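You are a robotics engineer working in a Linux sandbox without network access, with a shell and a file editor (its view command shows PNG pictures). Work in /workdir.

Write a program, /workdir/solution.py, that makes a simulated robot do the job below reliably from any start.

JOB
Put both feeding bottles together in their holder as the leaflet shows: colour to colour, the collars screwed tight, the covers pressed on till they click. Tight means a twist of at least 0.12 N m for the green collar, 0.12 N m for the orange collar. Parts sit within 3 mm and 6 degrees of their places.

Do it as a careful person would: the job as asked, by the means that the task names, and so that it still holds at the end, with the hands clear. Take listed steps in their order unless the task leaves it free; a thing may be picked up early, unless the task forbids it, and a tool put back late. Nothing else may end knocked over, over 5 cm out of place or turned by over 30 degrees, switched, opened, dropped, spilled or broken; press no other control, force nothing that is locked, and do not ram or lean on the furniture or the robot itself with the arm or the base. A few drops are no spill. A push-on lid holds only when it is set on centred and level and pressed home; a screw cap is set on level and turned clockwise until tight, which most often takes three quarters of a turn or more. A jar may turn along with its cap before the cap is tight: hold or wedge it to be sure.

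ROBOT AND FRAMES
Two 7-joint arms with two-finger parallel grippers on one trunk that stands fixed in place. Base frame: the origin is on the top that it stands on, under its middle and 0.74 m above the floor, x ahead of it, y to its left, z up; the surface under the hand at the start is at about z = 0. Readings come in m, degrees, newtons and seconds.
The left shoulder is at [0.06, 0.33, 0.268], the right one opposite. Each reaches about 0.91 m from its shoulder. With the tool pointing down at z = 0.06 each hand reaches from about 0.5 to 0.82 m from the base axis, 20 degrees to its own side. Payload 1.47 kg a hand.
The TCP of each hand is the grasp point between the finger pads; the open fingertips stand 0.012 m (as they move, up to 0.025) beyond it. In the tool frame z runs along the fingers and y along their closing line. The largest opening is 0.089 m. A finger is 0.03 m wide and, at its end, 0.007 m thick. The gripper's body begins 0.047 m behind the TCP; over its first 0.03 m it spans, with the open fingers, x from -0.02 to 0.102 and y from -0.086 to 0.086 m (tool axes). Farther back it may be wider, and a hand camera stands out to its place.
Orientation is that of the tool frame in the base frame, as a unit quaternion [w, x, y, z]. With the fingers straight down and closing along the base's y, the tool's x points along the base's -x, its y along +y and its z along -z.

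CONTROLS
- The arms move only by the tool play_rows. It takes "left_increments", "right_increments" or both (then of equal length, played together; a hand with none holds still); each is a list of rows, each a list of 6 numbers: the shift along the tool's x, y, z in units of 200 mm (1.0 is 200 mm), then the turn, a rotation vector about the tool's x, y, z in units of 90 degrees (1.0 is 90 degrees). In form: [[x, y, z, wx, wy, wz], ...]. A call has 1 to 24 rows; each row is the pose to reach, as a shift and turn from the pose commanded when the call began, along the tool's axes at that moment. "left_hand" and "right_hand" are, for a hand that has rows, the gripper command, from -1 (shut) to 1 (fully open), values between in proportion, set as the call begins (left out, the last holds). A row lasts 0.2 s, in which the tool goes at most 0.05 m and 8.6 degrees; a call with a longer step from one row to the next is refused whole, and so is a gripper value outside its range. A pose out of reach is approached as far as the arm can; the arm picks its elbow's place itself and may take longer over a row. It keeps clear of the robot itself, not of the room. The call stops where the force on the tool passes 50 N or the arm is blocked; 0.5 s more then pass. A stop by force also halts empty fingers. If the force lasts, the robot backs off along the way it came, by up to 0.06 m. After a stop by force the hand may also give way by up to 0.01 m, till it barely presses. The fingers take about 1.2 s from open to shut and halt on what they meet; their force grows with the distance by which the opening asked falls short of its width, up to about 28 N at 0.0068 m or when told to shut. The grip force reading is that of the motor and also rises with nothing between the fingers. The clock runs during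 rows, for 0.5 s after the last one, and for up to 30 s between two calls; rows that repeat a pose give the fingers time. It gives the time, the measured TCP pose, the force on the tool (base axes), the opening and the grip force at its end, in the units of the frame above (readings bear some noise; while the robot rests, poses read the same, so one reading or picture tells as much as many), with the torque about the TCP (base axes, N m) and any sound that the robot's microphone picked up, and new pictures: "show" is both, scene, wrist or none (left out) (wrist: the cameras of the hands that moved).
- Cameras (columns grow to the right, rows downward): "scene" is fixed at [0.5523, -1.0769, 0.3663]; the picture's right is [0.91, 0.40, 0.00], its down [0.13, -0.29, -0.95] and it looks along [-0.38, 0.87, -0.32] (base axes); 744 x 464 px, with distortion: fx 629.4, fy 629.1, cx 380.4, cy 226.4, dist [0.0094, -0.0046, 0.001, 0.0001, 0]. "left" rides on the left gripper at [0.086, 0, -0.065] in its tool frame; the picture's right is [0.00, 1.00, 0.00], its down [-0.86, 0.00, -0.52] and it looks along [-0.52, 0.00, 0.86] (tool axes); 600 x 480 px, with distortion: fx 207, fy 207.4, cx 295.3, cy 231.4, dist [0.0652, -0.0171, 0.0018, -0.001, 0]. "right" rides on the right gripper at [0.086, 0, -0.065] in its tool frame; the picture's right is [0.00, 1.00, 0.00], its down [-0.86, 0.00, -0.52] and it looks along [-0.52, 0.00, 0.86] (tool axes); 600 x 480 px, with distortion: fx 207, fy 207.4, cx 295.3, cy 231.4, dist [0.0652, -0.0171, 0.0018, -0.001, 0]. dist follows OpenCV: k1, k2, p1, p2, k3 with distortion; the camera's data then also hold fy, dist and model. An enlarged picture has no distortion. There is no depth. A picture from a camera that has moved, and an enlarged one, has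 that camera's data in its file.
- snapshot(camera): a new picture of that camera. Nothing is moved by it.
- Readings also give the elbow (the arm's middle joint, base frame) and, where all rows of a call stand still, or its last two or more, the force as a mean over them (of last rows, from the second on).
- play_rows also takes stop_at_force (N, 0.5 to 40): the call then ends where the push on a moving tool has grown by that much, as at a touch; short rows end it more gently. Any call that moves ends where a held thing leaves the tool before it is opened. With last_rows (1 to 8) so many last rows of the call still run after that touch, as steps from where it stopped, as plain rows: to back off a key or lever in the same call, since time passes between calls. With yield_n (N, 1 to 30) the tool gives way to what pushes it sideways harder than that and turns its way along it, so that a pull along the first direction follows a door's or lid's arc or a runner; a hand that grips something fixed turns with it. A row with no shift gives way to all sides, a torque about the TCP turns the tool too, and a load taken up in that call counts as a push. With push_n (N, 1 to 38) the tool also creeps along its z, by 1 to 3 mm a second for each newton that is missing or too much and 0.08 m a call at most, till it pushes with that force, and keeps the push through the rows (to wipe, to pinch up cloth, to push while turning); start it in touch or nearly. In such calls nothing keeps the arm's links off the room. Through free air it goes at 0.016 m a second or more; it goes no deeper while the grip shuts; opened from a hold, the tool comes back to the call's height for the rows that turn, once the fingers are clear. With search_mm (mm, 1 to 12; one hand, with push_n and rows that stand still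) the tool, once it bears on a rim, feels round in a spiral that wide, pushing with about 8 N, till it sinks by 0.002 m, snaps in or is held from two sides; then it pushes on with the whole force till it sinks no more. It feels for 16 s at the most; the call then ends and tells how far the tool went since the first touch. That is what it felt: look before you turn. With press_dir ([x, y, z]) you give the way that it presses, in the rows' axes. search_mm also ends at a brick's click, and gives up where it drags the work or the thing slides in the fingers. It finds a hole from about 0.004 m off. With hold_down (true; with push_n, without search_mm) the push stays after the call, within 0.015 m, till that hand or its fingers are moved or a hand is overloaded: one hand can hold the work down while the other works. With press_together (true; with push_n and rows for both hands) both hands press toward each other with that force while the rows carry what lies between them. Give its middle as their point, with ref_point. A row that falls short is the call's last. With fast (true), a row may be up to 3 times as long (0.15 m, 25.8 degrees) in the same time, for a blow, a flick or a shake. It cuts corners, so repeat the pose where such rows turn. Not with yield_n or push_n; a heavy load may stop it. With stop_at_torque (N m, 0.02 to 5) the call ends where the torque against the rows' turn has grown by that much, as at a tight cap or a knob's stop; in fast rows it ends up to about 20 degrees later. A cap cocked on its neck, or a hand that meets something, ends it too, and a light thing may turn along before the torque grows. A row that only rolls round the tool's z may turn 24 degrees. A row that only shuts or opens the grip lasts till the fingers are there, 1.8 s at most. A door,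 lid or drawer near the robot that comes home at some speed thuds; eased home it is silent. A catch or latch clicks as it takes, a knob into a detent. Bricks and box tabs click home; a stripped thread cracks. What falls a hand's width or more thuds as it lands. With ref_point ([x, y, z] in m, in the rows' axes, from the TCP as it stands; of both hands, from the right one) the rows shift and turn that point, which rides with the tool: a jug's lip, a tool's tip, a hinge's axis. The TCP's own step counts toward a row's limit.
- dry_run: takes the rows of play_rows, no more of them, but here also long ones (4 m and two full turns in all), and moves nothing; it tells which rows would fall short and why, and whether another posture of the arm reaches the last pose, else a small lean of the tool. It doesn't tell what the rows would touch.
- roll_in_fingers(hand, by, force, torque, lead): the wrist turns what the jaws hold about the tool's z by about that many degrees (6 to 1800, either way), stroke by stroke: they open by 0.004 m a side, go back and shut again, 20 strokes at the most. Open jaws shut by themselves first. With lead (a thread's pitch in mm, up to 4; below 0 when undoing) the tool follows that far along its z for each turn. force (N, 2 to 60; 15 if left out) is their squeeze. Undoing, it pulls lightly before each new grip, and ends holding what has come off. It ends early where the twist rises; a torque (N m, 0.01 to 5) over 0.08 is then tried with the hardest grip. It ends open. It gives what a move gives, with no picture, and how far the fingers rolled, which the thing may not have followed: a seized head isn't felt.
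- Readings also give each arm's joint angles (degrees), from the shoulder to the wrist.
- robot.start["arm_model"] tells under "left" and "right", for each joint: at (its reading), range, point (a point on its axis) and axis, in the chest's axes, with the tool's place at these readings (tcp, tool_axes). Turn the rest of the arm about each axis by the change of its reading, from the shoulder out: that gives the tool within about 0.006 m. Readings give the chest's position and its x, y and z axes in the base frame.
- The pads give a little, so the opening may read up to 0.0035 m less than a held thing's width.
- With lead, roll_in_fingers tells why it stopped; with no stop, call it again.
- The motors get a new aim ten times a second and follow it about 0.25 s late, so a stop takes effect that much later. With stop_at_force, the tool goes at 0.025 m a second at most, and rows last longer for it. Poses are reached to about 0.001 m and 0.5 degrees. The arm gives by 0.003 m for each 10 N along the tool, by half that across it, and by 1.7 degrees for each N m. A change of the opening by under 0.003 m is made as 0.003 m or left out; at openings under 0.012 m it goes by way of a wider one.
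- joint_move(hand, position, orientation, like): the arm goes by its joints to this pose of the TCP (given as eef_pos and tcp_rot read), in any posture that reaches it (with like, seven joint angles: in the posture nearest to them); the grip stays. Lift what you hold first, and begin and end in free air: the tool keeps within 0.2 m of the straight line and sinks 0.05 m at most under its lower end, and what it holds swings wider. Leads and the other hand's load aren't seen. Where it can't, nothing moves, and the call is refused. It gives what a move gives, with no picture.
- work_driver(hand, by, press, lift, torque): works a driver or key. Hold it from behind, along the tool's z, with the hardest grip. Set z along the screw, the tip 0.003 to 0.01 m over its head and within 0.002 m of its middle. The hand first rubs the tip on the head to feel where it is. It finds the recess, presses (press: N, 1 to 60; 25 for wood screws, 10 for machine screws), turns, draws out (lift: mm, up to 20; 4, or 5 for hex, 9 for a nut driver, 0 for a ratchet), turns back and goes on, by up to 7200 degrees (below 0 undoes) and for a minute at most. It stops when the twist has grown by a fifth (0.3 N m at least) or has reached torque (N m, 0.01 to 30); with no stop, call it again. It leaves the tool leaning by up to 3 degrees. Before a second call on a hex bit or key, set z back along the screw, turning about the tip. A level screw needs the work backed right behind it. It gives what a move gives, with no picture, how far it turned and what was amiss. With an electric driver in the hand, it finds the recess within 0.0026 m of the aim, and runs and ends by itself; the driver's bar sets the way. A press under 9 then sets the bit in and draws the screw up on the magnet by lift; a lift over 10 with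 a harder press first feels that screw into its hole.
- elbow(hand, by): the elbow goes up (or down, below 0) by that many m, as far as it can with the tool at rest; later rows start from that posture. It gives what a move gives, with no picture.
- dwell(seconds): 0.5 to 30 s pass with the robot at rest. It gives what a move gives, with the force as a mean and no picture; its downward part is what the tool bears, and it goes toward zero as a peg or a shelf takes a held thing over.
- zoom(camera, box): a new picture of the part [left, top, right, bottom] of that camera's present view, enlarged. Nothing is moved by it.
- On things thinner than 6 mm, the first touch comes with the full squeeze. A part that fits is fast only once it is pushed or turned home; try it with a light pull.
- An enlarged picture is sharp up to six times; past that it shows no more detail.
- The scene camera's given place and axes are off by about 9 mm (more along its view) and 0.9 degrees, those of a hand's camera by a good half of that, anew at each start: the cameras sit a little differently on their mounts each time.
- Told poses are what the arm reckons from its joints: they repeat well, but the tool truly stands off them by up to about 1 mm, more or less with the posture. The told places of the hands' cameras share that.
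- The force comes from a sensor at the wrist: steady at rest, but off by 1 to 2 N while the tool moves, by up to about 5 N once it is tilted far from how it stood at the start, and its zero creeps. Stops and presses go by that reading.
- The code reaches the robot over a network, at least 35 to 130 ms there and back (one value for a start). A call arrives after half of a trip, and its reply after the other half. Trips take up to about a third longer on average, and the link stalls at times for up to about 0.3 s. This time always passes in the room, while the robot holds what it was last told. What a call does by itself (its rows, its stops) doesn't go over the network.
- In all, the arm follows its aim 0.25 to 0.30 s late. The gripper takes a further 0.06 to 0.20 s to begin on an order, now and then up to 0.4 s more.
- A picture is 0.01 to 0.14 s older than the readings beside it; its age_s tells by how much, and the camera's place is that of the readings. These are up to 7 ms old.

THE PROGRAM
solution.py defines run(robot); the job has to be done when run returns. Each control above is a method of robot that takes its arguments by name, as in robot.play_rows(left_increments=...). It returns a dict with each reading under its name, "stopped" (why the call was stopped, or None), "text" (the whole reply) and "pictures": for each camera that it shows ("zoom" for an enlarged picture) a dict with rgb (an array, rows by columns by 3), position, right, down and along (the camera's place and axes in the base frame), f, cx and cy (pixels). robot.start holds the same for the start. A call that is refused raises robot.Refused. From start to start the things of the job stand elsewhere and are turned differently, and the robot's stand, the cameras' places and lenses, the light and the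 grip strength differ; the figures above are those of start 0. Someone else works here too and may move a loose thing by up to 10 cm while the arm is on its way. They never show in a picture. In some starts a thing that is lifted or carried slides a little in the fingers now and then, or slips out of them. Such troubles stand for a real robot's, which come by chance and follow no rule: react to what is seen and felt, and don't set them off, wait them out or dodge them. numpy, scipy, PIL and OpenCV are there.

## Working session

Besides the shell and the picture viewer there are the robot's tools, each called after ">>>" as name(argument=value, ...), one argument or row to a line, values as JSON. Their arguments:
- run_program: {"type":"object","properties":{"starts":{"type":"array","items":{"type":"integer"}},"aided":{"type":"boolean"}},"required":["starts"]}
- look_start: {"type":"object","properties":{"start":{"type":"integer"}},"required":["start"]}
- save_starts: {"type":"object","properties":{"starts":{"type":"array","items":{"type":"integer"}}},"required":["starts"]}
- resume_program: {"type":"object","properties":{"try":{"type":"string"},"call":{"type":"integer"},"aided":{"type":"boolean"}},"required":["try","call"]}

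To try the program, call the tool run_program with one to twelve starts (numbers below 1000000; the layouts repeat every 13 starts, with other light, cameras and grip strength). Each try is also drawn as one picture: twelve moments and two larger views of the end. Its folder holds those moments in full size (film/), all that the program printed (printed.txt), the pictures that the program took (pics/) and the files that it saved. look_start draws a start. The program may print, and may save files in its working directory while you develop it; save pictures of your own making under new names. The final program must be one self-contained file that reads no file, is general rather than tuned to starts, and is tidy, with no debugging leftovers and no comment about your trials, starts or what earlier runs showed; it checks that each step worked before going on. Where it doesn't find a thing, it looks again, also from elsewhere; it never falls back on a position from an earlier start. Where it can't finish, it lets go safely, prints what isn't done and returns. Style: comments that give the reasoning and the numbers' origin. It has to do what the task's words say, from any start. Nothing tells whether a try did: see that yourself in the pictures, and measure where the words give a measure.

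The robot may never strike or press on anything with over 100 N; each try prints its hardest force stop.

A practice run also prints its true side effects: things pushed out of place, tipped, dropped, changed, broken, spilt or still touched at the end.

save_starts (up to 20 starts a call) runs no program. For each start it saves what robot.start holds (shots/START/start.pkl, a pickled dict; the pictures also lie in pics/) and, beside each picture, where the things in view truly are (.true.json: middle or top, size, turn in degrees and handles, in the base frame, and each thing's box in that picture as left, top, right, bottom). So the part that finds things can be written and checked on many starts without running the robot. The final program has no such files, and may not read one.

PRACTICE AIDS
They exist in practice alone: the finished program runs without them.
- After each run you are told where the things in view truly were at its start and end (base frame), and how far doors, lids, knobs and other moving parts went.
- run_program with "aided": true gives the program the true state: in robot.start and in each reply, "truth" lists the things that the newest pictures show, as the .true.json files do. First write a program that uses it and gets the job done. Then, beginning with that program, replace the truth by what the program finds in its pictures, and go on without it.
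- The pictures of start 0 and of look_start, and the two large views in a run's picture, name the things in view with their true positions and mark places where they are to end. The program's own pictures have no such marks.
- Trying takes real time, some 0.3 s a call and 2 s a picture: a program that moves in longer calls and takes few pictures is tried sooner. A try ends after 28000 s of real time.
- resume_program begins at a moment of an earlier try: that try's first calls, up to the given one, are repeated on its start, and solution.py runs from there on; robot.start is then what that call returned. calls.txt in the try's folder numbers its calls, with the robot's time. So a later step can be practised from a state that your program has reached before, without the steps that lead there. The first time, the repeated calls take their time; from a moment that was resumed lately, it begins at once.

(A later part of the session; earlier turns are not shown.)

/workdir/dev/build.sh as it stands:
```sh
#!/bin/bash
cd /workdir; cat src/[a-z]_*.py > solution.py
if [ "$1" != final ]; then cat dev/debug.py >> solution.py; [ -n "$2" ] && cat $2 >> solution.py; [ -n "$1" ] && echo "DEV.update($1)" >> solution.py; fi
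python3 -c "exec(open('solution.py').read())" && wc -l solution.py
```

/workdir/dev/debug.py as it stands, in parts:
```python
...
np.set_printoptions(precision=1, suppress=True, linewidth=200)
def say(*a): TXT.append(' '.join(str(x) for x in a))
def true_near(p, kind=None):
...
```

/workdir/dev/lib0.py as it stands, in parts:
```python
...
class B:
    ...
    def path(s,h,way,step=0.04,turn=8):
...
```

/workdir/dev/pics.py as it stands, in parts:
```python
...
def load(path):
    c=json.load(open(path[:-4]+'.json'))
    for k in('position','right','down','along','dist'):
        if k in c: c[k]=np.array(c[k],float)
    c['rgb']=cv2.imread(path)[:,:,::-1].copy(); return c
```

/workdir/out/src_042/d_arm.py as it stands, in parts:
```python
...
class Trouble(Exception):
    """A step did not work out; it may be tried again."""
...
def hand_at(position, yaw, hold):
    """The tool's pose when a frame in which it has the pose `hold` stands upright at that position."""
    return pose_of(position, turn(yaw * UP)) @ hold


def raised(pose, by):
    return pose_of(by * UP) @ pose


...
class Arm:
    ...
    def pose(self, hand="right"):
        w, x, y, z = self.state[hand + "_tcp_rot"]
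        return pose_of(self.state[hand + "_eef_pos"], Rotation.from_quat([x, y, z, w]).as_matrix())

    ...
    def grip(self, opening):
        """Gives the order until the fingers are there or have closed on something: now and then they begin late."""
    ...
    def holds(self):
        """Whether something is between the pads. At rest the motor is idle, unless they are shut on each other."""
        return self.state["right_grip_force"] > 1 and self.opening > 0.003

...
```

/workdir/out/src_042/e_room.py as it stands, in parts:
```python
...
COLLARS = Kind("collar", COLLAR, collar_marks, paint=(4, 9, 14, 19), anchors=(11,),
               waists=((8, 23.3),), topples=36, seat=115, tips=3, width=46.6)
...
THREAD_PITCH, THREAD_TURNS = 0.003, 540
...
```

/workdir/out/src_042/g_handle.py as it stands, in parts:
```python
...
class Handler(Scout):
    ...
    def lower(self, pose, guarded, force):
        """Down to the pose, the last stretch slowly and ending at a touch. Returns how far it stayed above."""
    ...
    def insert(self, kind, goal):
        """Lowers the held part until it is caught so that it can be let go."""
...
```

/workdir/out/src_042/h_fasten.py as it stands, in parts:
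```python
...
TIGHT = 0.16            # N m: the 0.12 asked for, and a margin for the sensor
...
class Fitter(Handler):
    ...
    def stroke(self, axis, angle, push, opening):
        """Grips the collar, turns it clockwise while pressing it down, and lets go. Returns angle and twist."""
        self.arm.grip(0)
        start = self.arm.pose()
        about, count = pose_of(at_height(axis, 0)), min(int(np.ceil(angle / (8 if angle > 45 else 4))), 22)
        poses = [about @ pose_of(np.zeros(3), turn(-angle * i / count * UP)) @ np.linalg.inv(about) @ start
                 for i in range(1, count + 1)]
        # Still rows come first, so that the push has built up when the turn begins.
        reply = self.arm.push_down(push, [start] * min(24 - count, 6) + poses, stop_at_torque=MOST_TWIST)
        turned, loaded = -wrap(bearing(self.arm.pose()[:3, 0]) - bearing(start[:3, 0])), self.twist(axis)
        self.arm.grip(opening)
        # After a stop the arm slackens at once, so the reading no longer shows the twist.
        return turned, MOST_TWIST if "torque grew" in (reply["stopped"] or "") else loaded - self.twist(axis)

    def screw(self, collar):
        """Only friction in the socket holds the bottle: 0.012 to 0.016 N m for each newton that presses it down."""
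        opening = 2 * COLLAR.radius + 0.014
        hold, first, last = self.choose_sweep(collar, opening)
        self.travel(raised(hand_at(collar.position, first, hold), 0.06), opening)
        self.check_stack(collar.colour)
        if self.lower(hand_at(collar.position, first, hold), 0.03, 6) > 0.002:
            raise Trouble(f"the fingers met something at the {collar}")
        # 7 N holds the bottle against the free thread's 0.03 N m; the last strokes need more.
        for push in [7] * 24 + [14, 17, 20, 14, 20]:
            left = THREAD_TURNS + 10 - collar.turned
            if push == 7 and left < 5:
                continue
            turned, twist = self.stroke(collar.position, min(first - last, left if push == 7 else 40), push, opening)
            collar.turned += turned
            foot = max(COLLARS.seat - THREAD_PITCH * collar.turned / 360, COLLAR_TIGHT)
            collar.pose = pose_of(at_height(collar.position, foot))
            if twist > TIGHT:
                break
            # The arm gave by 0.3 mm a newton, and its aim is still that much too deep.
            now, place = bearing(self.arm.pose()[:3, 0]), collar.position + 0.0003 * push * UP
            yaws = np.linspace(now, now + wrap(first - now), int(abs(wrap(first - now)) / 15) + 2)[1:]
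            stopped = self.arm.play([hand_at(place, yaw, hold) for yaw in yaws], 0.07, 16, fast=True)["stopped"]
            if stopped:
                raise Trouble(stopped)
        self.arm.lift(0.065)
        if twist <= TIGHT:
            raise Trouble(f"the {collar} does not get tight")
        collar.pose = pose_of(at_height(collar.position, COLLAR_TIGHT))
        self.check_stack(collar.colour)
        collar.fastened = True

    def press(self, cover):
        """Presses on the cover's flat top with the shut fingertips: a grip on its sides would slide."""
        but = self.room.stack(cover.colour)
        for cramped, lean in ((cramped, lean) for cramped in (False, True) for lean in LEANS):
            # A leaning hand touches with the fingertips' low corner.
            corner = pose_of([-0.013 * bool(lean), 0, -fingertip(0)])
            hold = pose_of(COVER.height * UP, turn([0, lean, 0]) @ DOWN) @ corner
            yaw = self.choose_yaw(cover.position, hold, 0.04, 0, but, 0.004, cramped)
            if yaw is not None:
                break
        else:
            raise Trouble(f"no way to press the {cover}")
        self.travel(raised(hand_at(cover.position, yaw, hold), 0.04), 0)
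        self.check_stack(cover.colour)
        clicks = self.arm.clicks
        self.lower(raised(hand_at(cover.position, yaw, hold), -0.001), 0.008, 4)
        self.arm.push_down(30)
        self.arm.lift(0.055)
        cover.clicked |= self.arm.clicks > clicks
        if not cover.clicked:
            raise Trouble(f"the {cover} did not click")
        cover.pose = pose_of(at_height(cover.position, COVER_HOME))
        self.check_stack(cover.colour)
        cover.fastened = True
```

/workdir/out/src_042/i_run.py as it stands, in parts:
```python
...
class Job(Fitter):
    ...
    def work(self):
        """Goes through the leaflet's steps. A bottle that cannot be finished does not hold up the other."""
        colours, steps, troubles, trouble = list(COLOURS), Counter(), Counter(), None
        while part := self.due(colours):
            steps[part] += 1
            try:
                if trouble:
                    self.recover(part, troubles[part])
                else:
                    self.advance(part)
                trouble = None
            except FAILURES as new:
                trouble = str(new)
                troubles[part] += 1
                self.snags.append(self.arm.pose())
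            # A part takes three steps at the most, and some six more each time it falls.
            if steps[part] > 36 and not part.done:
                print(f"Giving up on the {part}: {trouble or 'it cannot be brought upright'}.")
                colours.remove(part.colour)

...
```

```bash
cd /workdir; grep -A44 "^put green collar" runs/042_start65/log.txt | cut -c1-190; python3 - <<'EOF'
import pickle
for run in ('042_start65', '042_start79'):
    LOG = pickle.load(open(f'runs/{run}/log.pkl','rb'))
    for e in LOG:
        if e.get('what') == 'measure' and e['kind'] in ('collar', 'teat', 'cover'):
            t = {x['name']: x for x in e['truth']}; c = e['colour']
            print(run, e['n'], e['call'], e['kind'], c, e['placed'], [(t[k]['yaw'], t[k]['foot_top_z'][0], t[k]['tilt']) if k in t else None for k in (c + ' collar', c + ' feeding bottle')])
    print(sorted(pickle.load(open(f'runs/{run}/states.pkl','rb'))))
EOF
```

```text
put green collar #204
    #206 t=220.7 [22] p=[ 220.1 -291.5  224. ] tw=0 ln=19.6 F=[-0.3, 0.0, 0.2] T=0.01 w=46.7 g=27.3 e=499  
  stack teat of the green bottle pic61 moved=[0.1 0.1] scores=[0.64, 0.69] top=[-0.   0.1] err=[ 0.1 -1.   0. ] tilt=0
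  hold pic62 hold=[ 2.9  0.  29.5] exact=True  true-mine middle (tool) [ 0.8 -0.   0.1] tilt 0
    #209 t=222.4 [3] p=[ 221.8 -290.7  164.2] tw=-0 ln=19.6 F=[-0.2, 0.0, 0.5] T=-0.01 w=46.7 g=27.3 e=508  
    #210 t=223.9 [5, 5] p=[ 221.9 -291.3  153.3] tw=0 ln=19.6 F=[-0.2, -0.1, 0.3] T=0.01 w=46.4 g=27.7 e=511 ['stopped in row 5 (right hand): the force on the tool changed by as much as was 
    #211 t=241.8 [12, 5, 4] p=[ 220.3 -289.4  143.9] tw=-1 ln=19.7 F=[-1.3, -3.6, 7.9] T=0.02 w=45.9 g=25.9 e=515 ['the right tool went since the first touch: [-0.0024, 0.0017, -0.0024]'] 
    #212 t=243.4 [1, 0.41] p=[ 220.  -289.5  143.8] tw=-1 ln=19.7 F=[-0.2, -0.3, 0.4] T=-0.01 w=63.2 g=0.0 e=515  
    #213 t=244.4 [2] p=[ 220.  -288.8  183.2] tw=-1 ln=19.2 F=[-0.1, -0.2, 0.0] T=0.0 w=63.2 g=0.1 e=504  
  stack green collar pic63 moved=[-2.1 -3.5] scores=[0.56, 0.56] top=[-0.7 -0.2] err=[ 0.1 -0.6 -1. ] tilt=0
screw green collar #214
    #216 t=247.1 [9, 0.36] p=[ 216.3 -295.3  201.5] tw=80 ln=5.1 F=[0.1, -0.1, 0.4] T=0.0 w=59.9 g=0.0 e=382  
  stack green collar pic64 moved=[ 0.  -0.1] scores=[0.53, 0.56] top=[ 0.1 -0.4] err=[ 0.1 -0.7 -1. ] tilt=0
    #218 t=248.2 [2] p=[ 216.2 -294.5  172.4] tw=80 ln=5.1 F=[-0.1, -0.2, 0.4] T=0.01 w=59.9 g=0.1 e=378  
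    #219 t=250.2 [7, 6] p=[ 215.4 -295.8  142.4] tw=80 ln=4.9 F=[-0.2, -0.2, 0.4] T=0.01 w=59.9 g=0.0 e=372  
    #220 t=252.2 [1, -1.0] p=[ 215.4 -295.8  142.3] tw=80 ln=4.9 F=[-0.1, -0.1, 0.5] T=0.01 w=46.7 g=27.3 e=372  
    #221 t=257.6 [24, 7] p=[ 217.8 -295.3  140.8] tw=-80 ln=5.1 F=[-1.1, 1.4, 6.2] T=0.03 w=46.7 g=26.7 e=412  
    #222 t=259.2 [1, 0.36] p=[ 217.7 -295.2  140.8] tw=-80 ln=5.1 F=[-0.1, -0.2, 0.2] T=0.0 w=60.8 g=0.0 e=412  
  stroke push=7 turned=160 twist=0.033
    #223 t=262.2 [12] p=[ 215.4 -295.1  140.2] tw=80 ln=5.3 F=[0.1, 0.0, 0.3] T=0.0 w=60.8 g=0.0 e=381  
    #224 t=264.1 [1, -1.0] p=[ 215.6 -295.2  140.1] tw=80 ln=5.1 F=[-0.1, -0.1, 0.6] T=0.0 w=45.9 g=27.5 e=381  
    #225 t=269.5 [24, 7] p=[ 217.9 -295.1  138.2] tw=-80 ln=5.1 F=[-0.1, 1.6, 5.8] T=0.03 w=45.9 g=27.6 e=413  
    #226 t=271.2 [1, 0.36] p=[ 217.9 -295.1  138.2] tw=-80 ln=5.1 F=[-0.3, -0.1, 0.4] T=0.0 w=59.9 g=0.2 e=413  
  stroke push=7 turned=160 twist=0.033
    #227 t=274.2 [12] p=[ 214.9 -295.9  138.1] tw=80 ln=4.9 F=[-0.4, 0.0, 0.3] T=0.01 w=59.9 g=0.1 e=385  
    #228 t=276.1 [1, -1.0] p=[ 215.1 -295.9  138.4] tw=80 ln=4.9 F=[-0.2, -0.1, 0.5] T=0.01 w=46.4 g=27.2 e=385  
    #229 t=281.5 [24, 7] p=[ 217.7 -294.6  136.1] tw=-80 ln=4.6 F=[-0.9, 0.9, 6.0] T=0.01 w=46.4 g=27.2 e=408  
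    #230 t=283.1 [1, 0.36] p=[ 217.7 -294.6  136.2] tw=-80 ln=4.6 F=[-0.4, -0.3, 0.5] T=0.0 w=60.5 g=0.1 e=409  
  stroke push=7 turned=160 twist=0.012
    #231 t=286.1 [12] p=[ 215.3 -295.8  136.9] tw=80 ln=5.0 F=[-0.2, -0.2, 0.2] T=0.01 w=60.5 g=0.1 e=391  
    #232 t=287.9 [1, -1.0] p=[ 215.4 -295.8  137.1] tw=80 ln=4.9 F=[-0.2, -0.2, 0.6] T=0.01 w=47.3 g=27.1 e=391  
    #233 t=291.9 [15, 7] p=[ 216.4 -294.9  135.9] tw=10 ln=4.8 F=[-0.9, 1.6, 6.4] T=0.03 w=46.7 g=27.1 e=438  
    #234 t=293.5 [1, 0.36] p=[ 216.3 -295.   136. ] tw=10 ln=4.9 F=[-0.3, -0.2, 0.1] T=0.01 w=60.8 g=0.1 e=438  
  stroke push=7 turned=70 twist=0.021
    #235 t=295.3 [6] p=[ 215.3 -295.2  136.6] tw=80 ln=5.2 F=[-0.3, 0.0, 0.3] T=0.0 w=60.8 g=0.0 e=393  
    #236 t=297.2 [1, -1.0] p=[ 215.5 -295.2  136.9] tw=79 ln=5.2 F=[-0.2, -0.1, 0.6] T=0.0 w=46.4 g=27.1 e=393  
    #237 t=301.9 [16, 14] p=[ 217.8 -294.8  136. ] tw=55 ln=5.0 F=[-0.8, -0.3, 1.7] T=0.0 w=45.9 g=26.7 e=420 ['stopped in row 13 (right hand): the torque grew by the amount asked; the comma
    #238 t=303.1 [1, 0.36] p=[ 217.8 -294.8  135.9] tw=55 ln=5.0 F=[-0.3, -0.2, 0.2] T=0.01 w=60.5 g=0.0 e=420  
  stroke push=14 turned=24 twist=0.300
    #239 t=304.3 [3] p=[ 217.7 -294.7  200.6] tw=55 ln=5.0 F=[-0.2, -0.4, 0.1] T=0.01 w=60.5 g=0.1 e=418  
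  stack green collar pic65 moved=[1.3 1.1] scores=[0.53, 0.53] top=[0.1 0.1] err=[ 0.4 -0.6  0. ] tilt=0
    #241 t=305.4 [] p=[ 217.8 -294.8  200.2] tw=55 ln=5.2 F=[-0.2, -0.1, 0.2] T=0.0 w=60.5 g=0.0 e=423 ['right hand out of reach, approached as far as the arm can: row 1'] 
pick_standing orange collar #243
    #244 t=308.7 [12, 0.5] p=[ 320.9 -585.1  150. ] tw=-0 ln=0.1 F=[-0.3, -0.1, 0.5] T=0.01 w=66.4 g=0.1 e=561  
  measure orange collar pic66 moved=[-1.2  0.3] score=0.72 err=[ 0.3 -0.4  0. ] tilt=0
042_start65 36 127 teat green False [(32.0, 0.0, 0), (-85.0, 0.008, 0)]
042_start65 37 130 teat green False [(32.0, 0.0, 0), (-85.0, 0.008, 0)]
042_start65 46 158 teat green False [(32.0, 0.0, 0), (-85.0, 0.008, 0)]
042_start65 47 161 teat green False [(32.0, 0.0, 0), (-85.0, 0.008, 0)]
042_start65 51 174 teat green True [(32.0, 0.0, 0), (-85.0, 0.008, 0)]
042_start65 52 179 teat orange False [(56.0, 0.0, 0), (-51.0, 0.008, 0)]
042_start65 53 182 teat orange False [(56.0, 0.0, 0), (-51.0, 0.008, 0)]
042_start65 57 195 teat orange True [(56.0, 0.0, 0), (-51.0, 0.008, 0)]
042_start65 58 199 collar green False [(32.0, 0.0, 0), (-85.0, 0.008, 0)]
042_start65 59 202 collar green False [(32.0, 0.0, 0), (-85.0, 0.008, 0)]
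042_start65 61 207 teat green True [(-83.0, 0.194, 0), (-85.0, 0.008, 0)]
042_start65 63 214 collar green True [(-88.0, 0.116, 0), (-78.0, 0.008, 0)]
042_start65 64 217 collar green True [(-88.0, 0.116, 0), (-78.0, 0.008, 0)]
042_start65 65 240 collar green True [(57.0, 0.11, 0), (-124.0, 0.008, 0)]
042_start65 66 245 collar orange False [(56.0, 0.0, 0), (-50.0, 0.008, 0)]
042_start65 67 248 collar orange False [(56.0, 0.0, 0), (-50.0, 0.008, 0)]
042_start65 69 253 teat orange True [(98.0, 0.195, 0), (-50.0, 0.008, 0)]
042_start65 71 260 collar orange True [(101.0, 0.116, 0), (-38.0, 0.008, 0)]
042_start65 72 263 collar orange True [(101.0, 0.116, 0), (-38.0, 0.008, 0)]
042_start65 73 286 collar orange True [(-103.0, 0.11, 0), (-71.0, 0.008, 0)]
042_start65 74 290 cover green False [(57.0, 0.11, 0), (-124.0, 0.008, 0)]
042_start65 75 293 cover green False [(57.0, 0.11, 0), (-124.0, 0.008, 0)]
042_start65 88 347 cover green False [(57.0, 0.11, 0), (-124.0, 0.008, 0)]
042_start65 89 350 cover green False [(57.0, 0.11, 0), (-124.0, 0.008, 0)]
042_start65 91 355 collar green True [(57.0, 0.11, 0), (-124.0, 0.008, 0)]
042_start65 93 363 cover green True [(57.0, 0.11, 0), (-124.0, 0.008, 0)]
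042_start65 94 367 cover green True [(57.0, 0.11, 0), (-124.0, 0.008, 0)]
042_start65 95 372 cover green True [(57.0, 0.11, 0), (-124.0, 0.008, 0)]
042_start65 96 377 cover orange False [(-103.0, 0.11, 0), (-71.0, 0.008, 0)]
042_start65 97 380 cover orange False [(-103.0, 0.11, 0), (-71.0, 0.008, 0)]
042_start65 99 385 collar orange True [(-103.0, 0.11, 0), (-71.0, 0.008, 0)]
042_start65 101 393 cover orange True [(-103.0, 0.11, 0), (-71.0, 0.008, 0)]
042_start65 102 396 cover orange True [(-103.0, 0.11, 0), (-71.0, 0.008, 0)]
042_start65 103 401 cover orange True [(-103.0, 0.11, 0), (-71.0, 0.008, 0)]
[31, 57, 66, 76, 86, 95, 104, 114, 123, 132, 148, 163, 174, 184, 195, 204, 214, 240, 250, 260, 286, 295, 311, 329, 337, 352, 363, 372, 382, 393]
042_start79 36 122 teat green False [(68.0, 0.0, 0), (-75.0, 0.008, 0)]
042_start79 37 125 teat green False [(68.0, 0.0, 0), (-75.0, 0.008, 0)]
042_start79 55 206 teat green False [(67.0, 0.0, 0), (-75.0, 0.008, 0)]
042_start79 56 209 teat green False [(67.0, 0.0, 0), (-75.0, 0.008, 0)]
042_start79 60 222 teat green True [(67.0, 0.0, 0), (-75.0, 0.008, 0)]
042_start79 61 227 teat orange False [(43.0, 0.0, 0), (-30.0, 0.008, 0)]
042_start79 62 230 teat orange False [(43.0, 0.0, 0), (-30.0, 0.008, 0)]
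042_start79 66 243 teat orange True [(43.0, 0.0, 0), (-30.0, 0.008, 0)]
042_start79 67 251 collar green False [(67.0, 0.0, 0), (-75.0, 0.008, 0)]
042_start79 68 254 collar green False [(67.0, 0.0, 0), (-75.0, 0.008, 0)]
042_start79 70 259 teat green True [(15.0, 0.193, 0), (-75.0, 0.008, 0)]
042_start79 72 265 collar green True [(15.0, 0.116, 0), (-73.0, 0.008, 0)]
042_start79 73 269 collar green True [(15.0, 0.116, 0), (-73.0, 0.008, 0)]
042_start79 74 296 collar green True [(-178.0, 0.11, 0), (-86.0, 0.008, 0)]
042_start79 75 301 collar orange False [(43.0, 0.0, 0), (-30.0, 0.008, 0)]
042_start79 76 304 collar orange False [(43.0, 0.0, 0), (-30.0, 0.008, 0)]
042_start79 78 309 teat orange True [(73.0, 0.194, 0), (-30.0, 0.008, 0)]
042_start79 80 316 collar orange True [(74.0, 0.116, 0), (-30.0, 0.008, 0)]
042_start79 81 320 collar orange True [(74.0, 0.116, 0), (-30.0, 0.008, 0)]
042_start79 82 343 collar orange True [(-126.0, 0.11, 0), (-50.0, 0.008, 0)]
042_start79 83 348 cover green False [(-178.0, 0.11, 0), (-86.0, 0.008, 0)]
042_start79 84 351 cover green False [(-178.0, 0.11, 0), (-86.0, 0.008, 0)]
042_start79 95 403 cover green False [(-178.0, 0.11, 0), (-86.0, 0.008, 0)]
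042_start79 96 406 cover green False [(-178.0, 0.11, 0), (-86.0, 0.008, 0)]
042_start79 98 411 collar green True [(-178.0, 0.11, 0), (-86.0, 0.008, 0)]
042_start79 100 419 cover green True [(-178.0, 0.11, 0), (-86.0, 0.008, 0)]
042_start79 101 423 cover green True [(-178.0, 0.11, 0), (-86.0, 0.008, 0)]
042_start79 102 428 cover green True [(-178.0, 0.11, 0), (-86.0, 0.008, 0)]
042_start79 103 433 cover orange False [(-126.0, 0.11, 0), (-50.0, 0.008, 0)]
042_start79 104 436 cover orange False [(-126.0, 0.11, 0), (-50.0, 0.008, 0)]
042_start79 106 442 collar orange True [(-126.0, 0.11, 0), (-50.0, 0.008, 0)]
042_start79 108 450 cover orange True [(-126.0, 0.11, 0), (-50.0, 0.008, 0)]
042_start79 109 454 cover orange True [(-126.0, 0.11, 0), (-50.0, 0.008, 0)]
042_start79 110 459 cover orange True [(-125.0, 0.11, 0), (-49.0, 0.008, 0)]
[31, 51, 60, 70, 80, 89, 98, 108, 117, 127, 143, 160, 177, 188, 196, 211, 222, 232, 243, 256, 265, 296, 306, 316, 343, 353, 369, 380, 389, 408, 419, 428, 438, 450]
```

```bash
cd /workdir; cat > /tmp/e.py <<'EOF'
import sys; sys.path.insert(0,'dev'); from ed import *
sub('h', '''        self.arm.grip(0)
        start = self.arm.pose()
''', '''        self.arm.grip(0)
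        if not self.arm.holds() or abs(self.arm.opening - COLLARS.width) > 0.004:
            self.arm.grip(opening)
            raise Trouble("the fingers missed the collar")
        start = self.arm.pose()
''')
sub('h', '''        # 7 N holds the bottle against the free thread's 0.03 N m; the last strokes need more.
        for push in [7] * 24 + [14, 17, 20, 14, 20]:
            left = THREAD_TURNS + 10 - collar.turned
            if push == 7 and left < 5:
                continue
''', '''        # 7 N holds the bottle against the free thread's 0.03 N m. Over its last 25 degrees the thread drags
        # and the bottle may turn along, so only a firmer stroke counts as proof.
        twist = 0
        for push in [7] * 24 + [14, 17, 20, 14, 20]:
            left = THREAD_TURNS + 10 - collar.turned
            if push == 7 and (left < 5 or twist > TIGHT):
                continue
''')
sub('h', '''            if twist > TIGHT:
                break
''', '''            if push > 7 and twist > TIGHT:
                break
''')
sub('h', '''        collar.fastened = True
''', '''        collar.fastened = True
        print(f"The {collar} is tight, at {twist:.2f} N m.")
''')
sub('h', '''        self.lower(raised(hand_at(cover.position, yaw, hold), -0.001), 0.008, 4)
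''', '''        if self.lower(raised(hand_at(cover.position, yaw, hold), -0.008), 0.015, 4) < 0.001:
            raise Trouble(f"the fingers did not meet the {cover}")
''')
sub('h', '''        cover.fastened = True
''', '''        cover.fastened = True
        print(f"The {cover} has clicked on.")
''')
sub('i', '''                trouble = str(new)
                troubles[part] += 1
''', '''                trouble = str(new)
                print(f"Trouble with the {part}: {trouble}.")
                troubles[part] += 1
''')
sub('i', '''                print(f"Giving up on the {part}: {trouble or 'it cannot be brought upright'}.")
''', '''                print(f"Giving up on the {part}.")
''')
sub('dev/debug.py', "def say(*a):", "_print = print\ndef print(*a):\n    if not str(a[0]).startswith(('Trouble with', 'The ')): _print(*a)\ndef say(*a):")
EOF
python3 /tmp/e.py; sed -n 28,85p src/h_fasten.py
```

```text
            if way is not None and self.arm.reaches(way + poses):
                return COLLARS.hold(lean), first, first - span
        raise Trouble(f"no room to turn the {collar}")

    def twist(self, axis):
        """The wrist's torque about the upright line through that point; clockwise turning makes it positive."""
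        state = self.arm.state
        return state["right_wrist_torque"][2] + np.cross(self.arm.pose()[:3, 3] - axis, state["right_ft_force"])[2]

    def stroke(self, axis, angle, push, opening):
        """Grips the collar, turns it clockwise while pressing it down, and lets go. Returns angle and twist."""
        self.arm.grip(0)
        if not self.arm.holds() or abs(self.arm.opening - COLLARS.width) > 0.004:
            self.arm.grip(opening)
            raise Trouble("the fingers missed the collar")
        start = self.arm.pose()
        about, count = pose_of(at_height(axis, 0)), min(int(np.ceil(angle / (8 if angle > 45 else 4))), 22)
        poses = [about @ pose_of(np.zeros(3), turn(-angle * i / count * UP)) @ np.linalg.inv(about) @ start
                 for i in range(1, count + 1)]
        # Still rows come first, so that the push has built up when the turn begins.
        reply = self.arm.push_down(push, [start] * min(24 - count, 6) + poses, stop_at_torque=MOST_TWIST)
        turned, loaded = -wrap(bearing(self.arm.pose()[:3, 0]) - bearing(start[:3, 0])), self.twist(axis)
        self.arm.grip(opening)
        # After a stop the arm slackens at once, so the reading no longer shows the twist.
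        return turned, MOST_TWIST if "torque grew" in (reply["stopped"] or "") else loaded - self.twist(axis)

    def screw(self, collar):
        """Only friction in the socket holds the bottle: 0.012 to 0.016 N m for each newton that presses it down."""
        opening = 2 * COLLAR.radius + 0.014
        hold, first, last = self.choose_sweep(collar, opening)
        self.travel(raised(hand_at(collar.position, first, hold), 0.06), opening)
        self.check_stack(collar.colour)
        if self.lower(hand_at(collar.position, first, hold), 0.03, 6) > 0.002:
            raise Trouble(f"the fingers met something at the {collar}")
        # 7 N holds the bottle against the free thread's 0.03 N m. Over its last 25 degrees the thread drags
        # and the bottle may turn along, so only a firmer stroke counts as proof.
        twist = 0
        for push in [7] * 24 + [14, 17, 20, 14, 20]:
            left = THREAD_TURNS + 10 - collar.turned
            if push == 7 and (left < 5 or twist > TIGHT):
                continue
            turned, twist = self.stroke(collar.position, min(first - last, left if push == 7 else 40), push, opening)
            collar.turned += turned
            foot = max(COLLARS.seat - THREAD_PITCH * collar.turned / 360, COLLAR_TIGHT)
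            collar.pose = pose_of(at_height(collar.position, foot))
            if push > 7 and twist > TIGHT:
                break
            # The arm gave by 0.3 mm a newton, and its aim is still that much too deep.
            now, place = bearing(self.arm.pose()[:3, 0]), collar.position + 0.0003 * push * UP
            yaws = np.linspace(now, now + wrap(first - now), int(abs(wrap(first - now)) / 15) + 2)[1:]
            stopped = self.arm.play([hand_at(place, yaw, hold) for yaw in yaws], 0.07, 16, fast=True)["stopped"]
            if stopped:
                raise Trouble(stopped)
        self.arm.lift(0.065)
        if twist <= TIGHT:
            raise Trouble(f"the {collar} does not get tight")
        collar.pose = pose_of(at_height(collar.position, COLLAR_TIGHT))
        self.check_stack(collar.colour)
```

```bash
cd /workdir; grep -h -B3 "^  stroke" runs/0{27,28,30,35,42}_*/log.txt | grep "\[1, -1.0\]" | sed -e 's/.* w=//' -e 's/ e=.*//' -e 's/g=//' | sort -n | sed -n '1,2p;$p'; grep -h -B3 "^  stroke" runs/0{27,28,30,35,42}_*/log.txt | grep "\[1, -1.0\]" | sed -e 's/.* g=//' -e 's/ e=.*//' | sort -n | head -2; dev/build.sh "troubles=12, clock=1000"
```

```text
45.1 26.8  
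45.1 27.2
47.4 27.1  
26.4 ['stops so far: 1'] 
26.5
2119 solution.py
```

>>> run_program(
  starts=[96,97,98,99,100,101,102,103,104],
  aided=true,
)

```text
start 96: the program ran to its end; ended at 404 s after 306 calls; force stops 0; side effects: none; picture: runs/046_start96/film.png
truly, at the start (base frame, m): bottle holder middle [0.248, -0.306, 0.017], turned -65.0 degrees; green feeding bottle middle [0.251, -0.084, 0.056], turned -33.0 degrees; vent tube middle [0.33, -0.141, 0.059], turned -50.0 degrees; teat middle [0.083, -0.212, 0.021], turned -45.0 degrees; orange feeding bottle middle [0.447, -0.278, 0.056], turned -53.0 degrees; vent tube middle [0.375, -0.195, 0.059], turned -50.0 degrees; teat middle [0.34, -0.504, 0.021], turned -45.0 degrees; green collar middle [-0.036, -0.234, 0.011], turned 7.0 degrees; green teat cover middle [0.141, -0.051, 0.023], turned 18.0 degrees; orange collar middle [0.447, -0.424, 0.011], turned 44.0 degrees; orange teat cover middle [0.519, -0.502, 0.023], turned 57.0 degrees; feeding bottle leaflet middle [0.429, -0.022, 0.133], turned -45.0 degrees; drying stand middle [0.353, -0.168, 0.022], turned -50.0 degrees
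truly, at the end (base frame, m): bottle holder middle [0.249, -0.305, 0.017], turned -65.0 degrees; green feeding bottle middle [0.226, -0.255, 0.064], turned -43.0 degrees; vent tube middle [0.226, -0.255, 0.083], turned -28.0 degrees; orange feeding bottle middle [0.273, -0.355, 0.064], turned -130.0 degrees; vent tube middle [0.273, -0.354, 0.083], turned -140.0 degrees; green collar middle [0.226, -0.255, 0.121], turned 65.0 degrees; green teat cover middle [0.226, -0.255, 0.149], turned -20.0 degrees; orange collar middle [0.273, -0.355, 0.121], turned 174.0 degrees; orange teat cover middle [0.273, -0.355, 0.149], turned 70.0 degrees; tea set leaflet middle [0.257, 0.54, 0.133], turned 135.0 degrees
Both bottles are put together.
calls 306 pics 79 cpu 30s 367MB twists [0.3, 0.3] troubles: []

start 97: the program ran to its end; ended at 446 s after 369 calls; force stops 0; side effects: none; picture: runs/046_start97/film.png
truly, at the start (base frame, m): bottle holder middle [0.15, -0.243, 0.017], turned -52.0 degrees; green feeding bottle middle [0.135, -0.046, 0.056], turned -56.0 degrees; vent tube middle [0.189, -0.123, 0.059], turned -50.0 degrees; teat middle [0.006, -0.138, 0.021], turned -61.0 degrees; orange feeding bottle middle [0.359, -0.226, 0.056], turned -78.0 degrees; vent tube middle [0.234, -0.177, 0.059], turned -50.0 degrees; teat middle [0.184, -0.427, 0.021], turned -70.0 degrees; green collar middle [-0.033, -0.205, 0.011], turned 26.0 degrees; green teat cover middle [0.109, 0.041, 0.023], turned 21.0 degrees; orange collar middle [0.373, -0.471, 0.011], turned 81.0 degrees; orange teat cover middle [0.413, -0.387, 0.023], turned 41.0 degrees; feeding bottle leaflet middle [0.384, 0.027, 0.133], turned -36.0 degrees; drying stand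 middle [0.211, -0.15, 0.022], turned -50.0 degrees
truly, at the end (base frame, m): bottle holder middle [0.147, -0.244, 0.017], turned -54.0 degrees; green feeding bottle middle [0.115, -0.199, 0.064], turned -61.0 degrees; vent tube middle [0.114, -0.199, 0.083], turned -113.0 degrees; orange feeding bottle middle [0.18, -0.288, 0.064], turned -94.0 degrees; vent tube middle [0.18, -0.288, 0.083], turned -84.0 degrees; teat middle [0.18, -0.288, 0.144], turned -24.0 degrees; green collar middle [0.115, -0.199, 0.121], turned 86.0 degrees; green teat cover middle [0.115, -0.199, 0.149], turned 5.0 degrees; orange collar middle [0.18, -0.288, 0.121], turned -57.0 degrees; orange teat cover middle [0.18, -0.288, 0.149], turned 53.0 degrees
Both bottles are put together.
calls 369 pics 79 cpu 29s 366MB twists [0.3, 0.15, 0.3] troubles: []

start 98: the program ran to its end; ended at 424 s after 356 calls; force stops 0; side effects: none; picture: runs/046_start98/film.png
truly, at the start (base frame, m): bottle holder middle [0.217, -0.294, 0.017], turned -34.0 degrees; green feeding bottle middle [0.19, -0.08, 0.056], turned -60.0 degrees; vent tube middle [0.324, -0.225, 0.059], turned -32.0 degrees; teat middle [0.11, -0.152, 0.021], turned -20.0 degrees; orange feeding bottle middle [0.399, -0.371, 0.056], turned -65.0 degrees; vent tube middle [0.384, -0.262, 0.059], turned -32.0 degrees; teat middle [0.37, -0.442, 0.021], turned -56.0 degrees; green teat cover middle [0.127, -0.009, 0.023], turned 21.0 degrees; orange collar middle [0.337, -0.563, 0.011], turned 63.0 degrees; orange teat cover middle [0.489, -0.555, 0.023], turned 18.0 degrees; feeding bottle leaflet middle [0.537, -0.149, 0.133], turned -56.0 degrees; drying stand middle [0.354, -0.244,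 0.022], turned -32.0 degrees
truly, at the end (base frame, m): bottle holder middle [0.219, -0.294, 0.017], turned -34.0 degrees; green feeding bottle middle [0.173, -0.262, 0.064], turned -63.0 degrees; vent tube middle [0.173, -0.262, 0.083], turned -23.0 degrees; orange feeding bottle middle [0.265, -0.325, 0.064], turned -81.0 degrees; vent tube middle [0.265, -0.325, 0.083], turned -66.0 degrees; teat middle [0.265, -0.324, 0.144], turned -63.0 degrees; green collar middle [0.173, -0.262, 0.121], turned 155.0 degrees; green teat cover middle [0.173, -0.262, 0.149], turned -26.0 degrees; orange collar middle [0.265, -0.325, 0.121], turned -99.0 degrees; orange teat cover middle [0.265, -0.325, 0.149], turned 48.0 degrees; tea set leaflet middle [0.257, 0.54, 0.133], turned 135.0 degrees; drying stand middle [0.353, -0.244, 0.022], turned -32.0 degrees
Both bottles are put together.
calls 356 pics 79 cpu 32s 368MB twists [0.3, 0.14, 0.3] troubles: []

start 99: the program ran to its end; ended at 449 s after 332 calls; force stops 0; side effects: none; picture: runs/046_start99/film.png
truly, at the start (base frame, m): bottle holder middle [0.271, -0.319, 0.017], turned -42.0 degrees; green feeding bottle middle [0.24, -0.064, 0.056], turned -25.0 degrees; vent tube middle [0.285, -0.153, 0.059], turned -47.0 degrees; teat middle [0.138, -0.167, 0.021], turned -81.0 degrees; orange feeding bottle middle [0.461, -0.387, 0.056], turned -60.0 degrees; vent tube middle [0.332, -0.204, 0.059], turned -47.0 degrees; teat middle [0.216, -0.473, 0.021], turned -28.0 degrees; green collar middle [0.028, -0.152, 0.011], turned 60.0 degrees; green teat cover middle [0.191, 0.021, 0.023], turned 72.0 degrees; orange collar middle [0.258, -0.534, 0.011], turned 50.0 degrees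; orange teat cover middle [0.42, -0.555, 0.023], turned 38.0 degrees; feeding bottle leaflet middle [0.555, -0.156, 0.133], turned -39.0 degrees; drying stand middle [0.309, -0.178, 0.022], turned -47.0 degrees
truly, at the end (base frame, m): bottle holder middle [0.272, -0.323, 0.017], turned -46.0 degrees; green feeding bottle middle [0.235, -0.282, 0.064], turned -58.0 degrees; vent tube middle [0.235, -0.282, 0.083], turned -44.0 degrees; orange feeding bottle middle [0.311, -0.362, 0.064], turned -69.0 degrees; vent tube middle [0.31, -0.362, 0.083], turned -93.0 degrees; green collar middle [0.235, -0.282, 0.121], turned 134.0 degrees; green teat cover middle [0.235, -0.282, 0.149], turned 25.0 degrees; orange collar middle [0.311, -0.362, 0.121], turned -102.0 degrees; orange teat cover middle [0.311, -0.362, 0.149], turned 67.0 degrees; tea set leaflet middle [0.257, 0.54, 0.133], turned 135.0 degrees
Both bottles are put together.
calls 332 pics 79 cpu 29s 368MB twists [0.3, 0.3] troubles: []

start 100: the program ran to its end; ended at 407 s after 365 calls; force stops 0; side effects: none; picture: runs/046_start100/film.png
truly, at the start (base frame, m): bottle holder middle [0.221, -0.303, 0.017], turned -44.0 degrees; green feeding bottle middle [0.131, -0.085, 0.056], turned -52.0 degrees; vent tube middle [0.251, -0.194, 0.059], turned -45.0 degrees; teat middle [0.105, -0.198, 0.021], turned -56.0 degrees; orange feeding bottle middle [0.388, -0.354, 0.056], turned -68.0 degrees; vent tube middle [0.301, -0.244, 0.059], turned -45.0 degrees; teat middle [0.184, -0.399, 0.021], turned -12.0 degrees; green collar middle [-0.088, -0.279, 0.011], turned 44.0 degrees; green teat cover middle [0.019, -0.157, 0.023], turned 47.0 degrees; orange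 collar middle [0.334, -0.607, 0.011], turned 37.0 degrees; orange teat cover middle [0.312, -0.452, 0.023], turned 76.0 degrees; feeding bottle leaflet middle [0.408, -0.127, 0.133], turned -47.0 degrees; drying stand middle [0.276, -0.219, 0.022], turned -45.0 degrees
truly, at the end (base frame, m): bottle holder middle [0.222, -0.304, 0.017], turned -45.0 degrees; green feeding bottle middle [0.184, -0.264, 0.064], turned 6.0 degrees; vent tube middle [0.184, -0.263, 0.083], turned -22.0 degrees; orange feeding bottle middle [0.262, -0.342, 0.064], turned -87.0 degrees; vent tube middle [0.262, -0.342, 0.083], turned -86.0 degrees; teat middle [0.261, -0.342, 0.144], turned 42.0 degrees; green collar middle [0.184, -0.264, 0.121], turned 117.0 degrees; green teat cover middle [0.184, -0.264, 0.149], turned -28.0 degrees; orange collar middle [0.262, -0.342, 0.121], turned -120.0 degrees; orange teat cover middle [0.262, -0.342, 0.149], turned 101.0 degrees; tea set leaflet middle [0.186, 0.54, 0.133], turned 135.0 degrees; feeding bottle leaflet middle [0.408, -0.127, 0.133], turned -47.0 degrees
Both bottles are put together.
calls 365 pics 79 cpu 29s 368MB twists [0.3, 0.3] troubles: []

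start 101: the program ran to its end; ended at 419 s after 322 calls; force stops 0; side effects: none; picture: runs/046_start101/film.png
truly, at the start (base frame, m): bottle holder middle [0.249, -0.301, 0.017], turned -52.0 degrees; green feeding bottle middle [0.181, -0.104, 0.056], turned -45.0 degrees; vent tube middle [0.338, -0.211, 0.059], turned -28.0 degrees; teat middle [0.083, -0.21, 0.021], turned -39.0 degrees; orange feeding bottle middle [0.488, -0.379, 0.056], turned -25.0 degrees; vent tube middle [0.4, -0.244, 0.059], turned -28.0 degrees; teat middle [0.345, -0.409, 0.021], turned -55.0 degrees; green collar middle [0.006, -0.175, 0.011], turned 30.0 degrees; green teat cover middle [0.176, 0.0, 0.023], turned 49.0 degrees; orange collar middle [0.331, -0.594, 0.011], turned 56.0 degrees; orange teat cover middle [0.38, -0.481, 0.023], turned 35.0 degrees; feeding bottle leaflet middle [0.481, -0.085, 0.133], turned -48.0 degrees; drying stand middle [0.369, -0.228, 0.022], turned -28.0 degrees
truly, at the end (base frame, m): bottle holder middle [0.247, -0.303, 0.017], turned -54.0 degrees; green feeding bottle middle [0.216, -0.257, 0.064], turned -52.0 degrees; vent tube middle [0.215, -0.258, 0.083], turned -27.0 degrees; orange feeding bottle middle [0.28, -0.347, 0.064], turned -39.0 degrees; vent tube middle [0.28, -0.347, 0.083], turned -62.0 degrees; teat middle [0.28, -0.347, 0.144], turned -73.0 degrees; green collar middle [0.216, -0.257, 0.121], turned 107.0 degrees; green teat cover middle [0.216, -0.257, 0.149], turned 6.0 degrees; orange collar middle [0.28, -0.347, 0.121], turned -100.0 degrees; orange teat cover middle [0.28, -0.347, 0.149], turned 56.0 degrees; tea set leaflet middle [0.257, 0.54, 0.133], turned 135.0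 degrees; drying stand middle [0.369, -0.227, 0.022], turned -28.0 degrees
Both bottles are put together.
calls 322 pics 79 cpu 28s 367MB twists [0.12, 0.3, 0.3] troubles: []

start 102: the program ran to its end; ended at 409 s after 306 calls; force stops 0; side effects: none; picture: runs/046_start102/film.png
truly, at the start (base frame, m): bottle holder middle [0.245, -0.289, 0.017], turned -61.0 degrees; green feeding bottle middle [0.196, -0.114, 0.056], turned -63.0 degrees; vent tube middle [0.296, -0.143, 0.059], turned -43.0 degrees; teat middle [0.143, -0.164, 0.021], turned -85.0 degrees; orange feeding bottle middle [0.451, -0.282, 0.056], turned -37.0 degrees; vent tube middle [0.347, -0.191, 0.059], turned -43.0 degrees; teat middle [0.413, -0.475, 0.021], turned -68.0 degrees; green teat cover middle [0.053, -0.09, 0.023], turned 73.0 degrees; orange collar middle [0.417, -0.588, 0.011], turned 45.0 degrees; orange teat cover middle [0.462, -0.384, 0.023], turned 73.0 degrees; feeding bottle leaflet middle [0.45, -0.052, 0.133], turned -49.0 degrees; drying stand middle [0.321, -0.167, 0.022], turned -43.0 degrees
truly, at the end (base frame, m): bottle holder middle [0.245, -0.289, 0.017], turned -61.0 degrees; green feeding bottle middle [0.219, -0.24, 0.064], turned -88.0 degrees; vent tube middle [0.22, -0.239, 0.083], turned -34.0 degrees; orange feeding bottle middle [0.272, -0.337, 0.064], turned -73.0 degrees; vent tube middle [0.273, -0.336, 0.083], turned -99.0 degrees; teat middle [0.273, -0.336, 0.144], turned -71.0 degrees; green collar middle [0.219, -0.24, 0.121], turned 112.0 degrees; green teat cover middle [0.219, -0.24, 0.149], turned 13.0 degrees; orange collar middle [0.272, -0.337, 0.121], turned -127.0 degrees; orange teat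 cover middle [0.272, -0.337, 0.149], turned 77.0 degrees; tea set leaflet middle [0.257, 0.54, 0.133], turned 135.0 degrees
Both bottles are put together.
calls 306 pics 79 cpu 33s 367MB twists [0.3, 0.3] troubles: []

start 103: the program ran to its end; ended at 415 s after 296 calls; force stops 0; side effects: none; picture: runs/046_start103/film.png
truly, at the start (base frame, m): bottle holder middle [0.322, -0.421, 0.017], turned -74.0 degrees; green feeding bottle middle [0.336, -0.163, 0.056], turned -49.0 degrees; vent tube middle [0.463, -0.276, 0.059], turned -70.0 degrees; teat middle [0.359, -0.248, 0.021], turned -46.0 degrees; orange feeding bottle middle [0.506, -0.481, 0.056], turned -17.0 degrees; vent tube middle [0.487, -0.342, 0.059], turned -70.0 degrees; teat middle [0.427, -0.536, 0.021], turned -82.0 degrees; green collar middle [0.041, -0.22, 0.011], turned 41.0 degrees; green teat cover middle [0.17, -0.254, 0.023], turned 16.0 degrees; orange collar middle [0.463, -0.623, 0.011], turned 53.0 degrees; orange teat cover middle [0.576, -0.548, 0.023], turned 60.0 degrees; feeding bottle leaflet middle [0.593, -0.161, 0.133], turned -39.0 degrees; drying stand middle [0.475, -0.309, 0.022], turned -70.0 degrees
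truly, at the end (base frame, m): bottle holder middle [0.324, -0.42, 0.017], turned -75.0 degrees; green feeding bottle middle [0.311, -0.367, 0.064], turned -105.0 degrees; vent tube middle [0.312, -0.367, 0.083], turned -61.0 degrees; teat middle [0.312, -0.367, 0.144], turned -98.0 degrees; orange feeding bottle middle [0.339, -0.473, 0.064], turned -39.0 degrees; vent tube middle [0.339, -0.473, 0.083], turned -115.0 degrees; teat middle [0.339, -0.473, 0.144], turned -94.0 degrees; green collar middle [0.311, -0.367, 0.121], turned 110.0 degrees; green teat cover middle [0.311, -0.367, 0.149], turned -11.0 degrees; orange collar middle [0.339, -0.473, 0.121], turned -138.0 degrees; orange teat cover middle [0.339, -0.473, 0.149], turned 48.0 degrees; tea set leaflet middle [0.328, 0.469, 0.133], turned 135.0 degrees; drying stand middle [0.475, -0.309, 0.022], turned -70.0 degrees
Both bottles are put together.
calls 296 pics 79 cpu 31s 368MB twists [0.3, 0.3] troubles: []

start 104: the program ran to its end; ended at 423 s after 336 calls; force stops 0; side effects: none; picture: runs/046_start104/film.png
truly, at the start (base frame, m): bottle holder middle [0.266, -0.317, 0.017], turned -27.0 degrees; green feeding bottle middle [0.233, -0.082, 0.056], turned -72.0 degrees; vent tube middle [0.302, -0.166, 0.059], turned -39.0 degrees; teat middle [0.156, -0.161, 0.021], turned -49.0 degrees; orange feeding bottle middle [0.495, -0.337, 0.056], turned -49.0 degrees; vent tube middle [0.356, -0.21, 0.059], turned -39.0 degrees; teat middle [0.44, -0.376, 0.021], turned -68.0 degrees; green teat cover middle [0.087, -0.198, 0.023], turned 70.0 degrees; orange collar middle [0.32, -0.584, 0.011], turned 56.0 degrees; orange teat cover middle [0.473, -0.543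, 0.023], turned 48.0 degrees; feeding bottle leaflet middle [0.416, -0.012, 0.133], turned -38.0 degrees; drying stand middle [0.329, -0.188, 0.022], turned -39.0 degrees
truly, at the end (base frame, m): bottle holder middle [0.267, -0.317, 0.017], turned -28.0 degrees; green feeding bottle middle [0.219, -0.291, 0.064], turned -96.0 degrees; vent tube middle [0.22, -0.291, 0.083], turned -55.0 degrees; orange feeding bottle middle [0.317, -0.342, 0.064], turned -71.0 degrees; vent tube middle [0.316, -0.342, 0.083], turned -84.0 degrees; teat middle [0.317, -0.342, 0.144], turned -85.0 degrees; green collar middle [0.219, -0.291, 0.121], turned 71.0 degrees; green teat cover middle [0.219, -0.291, 0.149], turned 8.0 degrees; orange collar middle [0.317, -0.342, 0.121], turned -103.0 degrees; orange teat cover middle [0.317, -0.342, 0.149], turned 75.0 degrees; tea set leaflet middle [0.257, 0.54, 0.133], turned 135.0 degrees
Both bottles are put together.
calls 336 pics 86 cpu 35s 366MB twists [0.3, 0.3] troubles: ['teat green bottle is not where it was']
```

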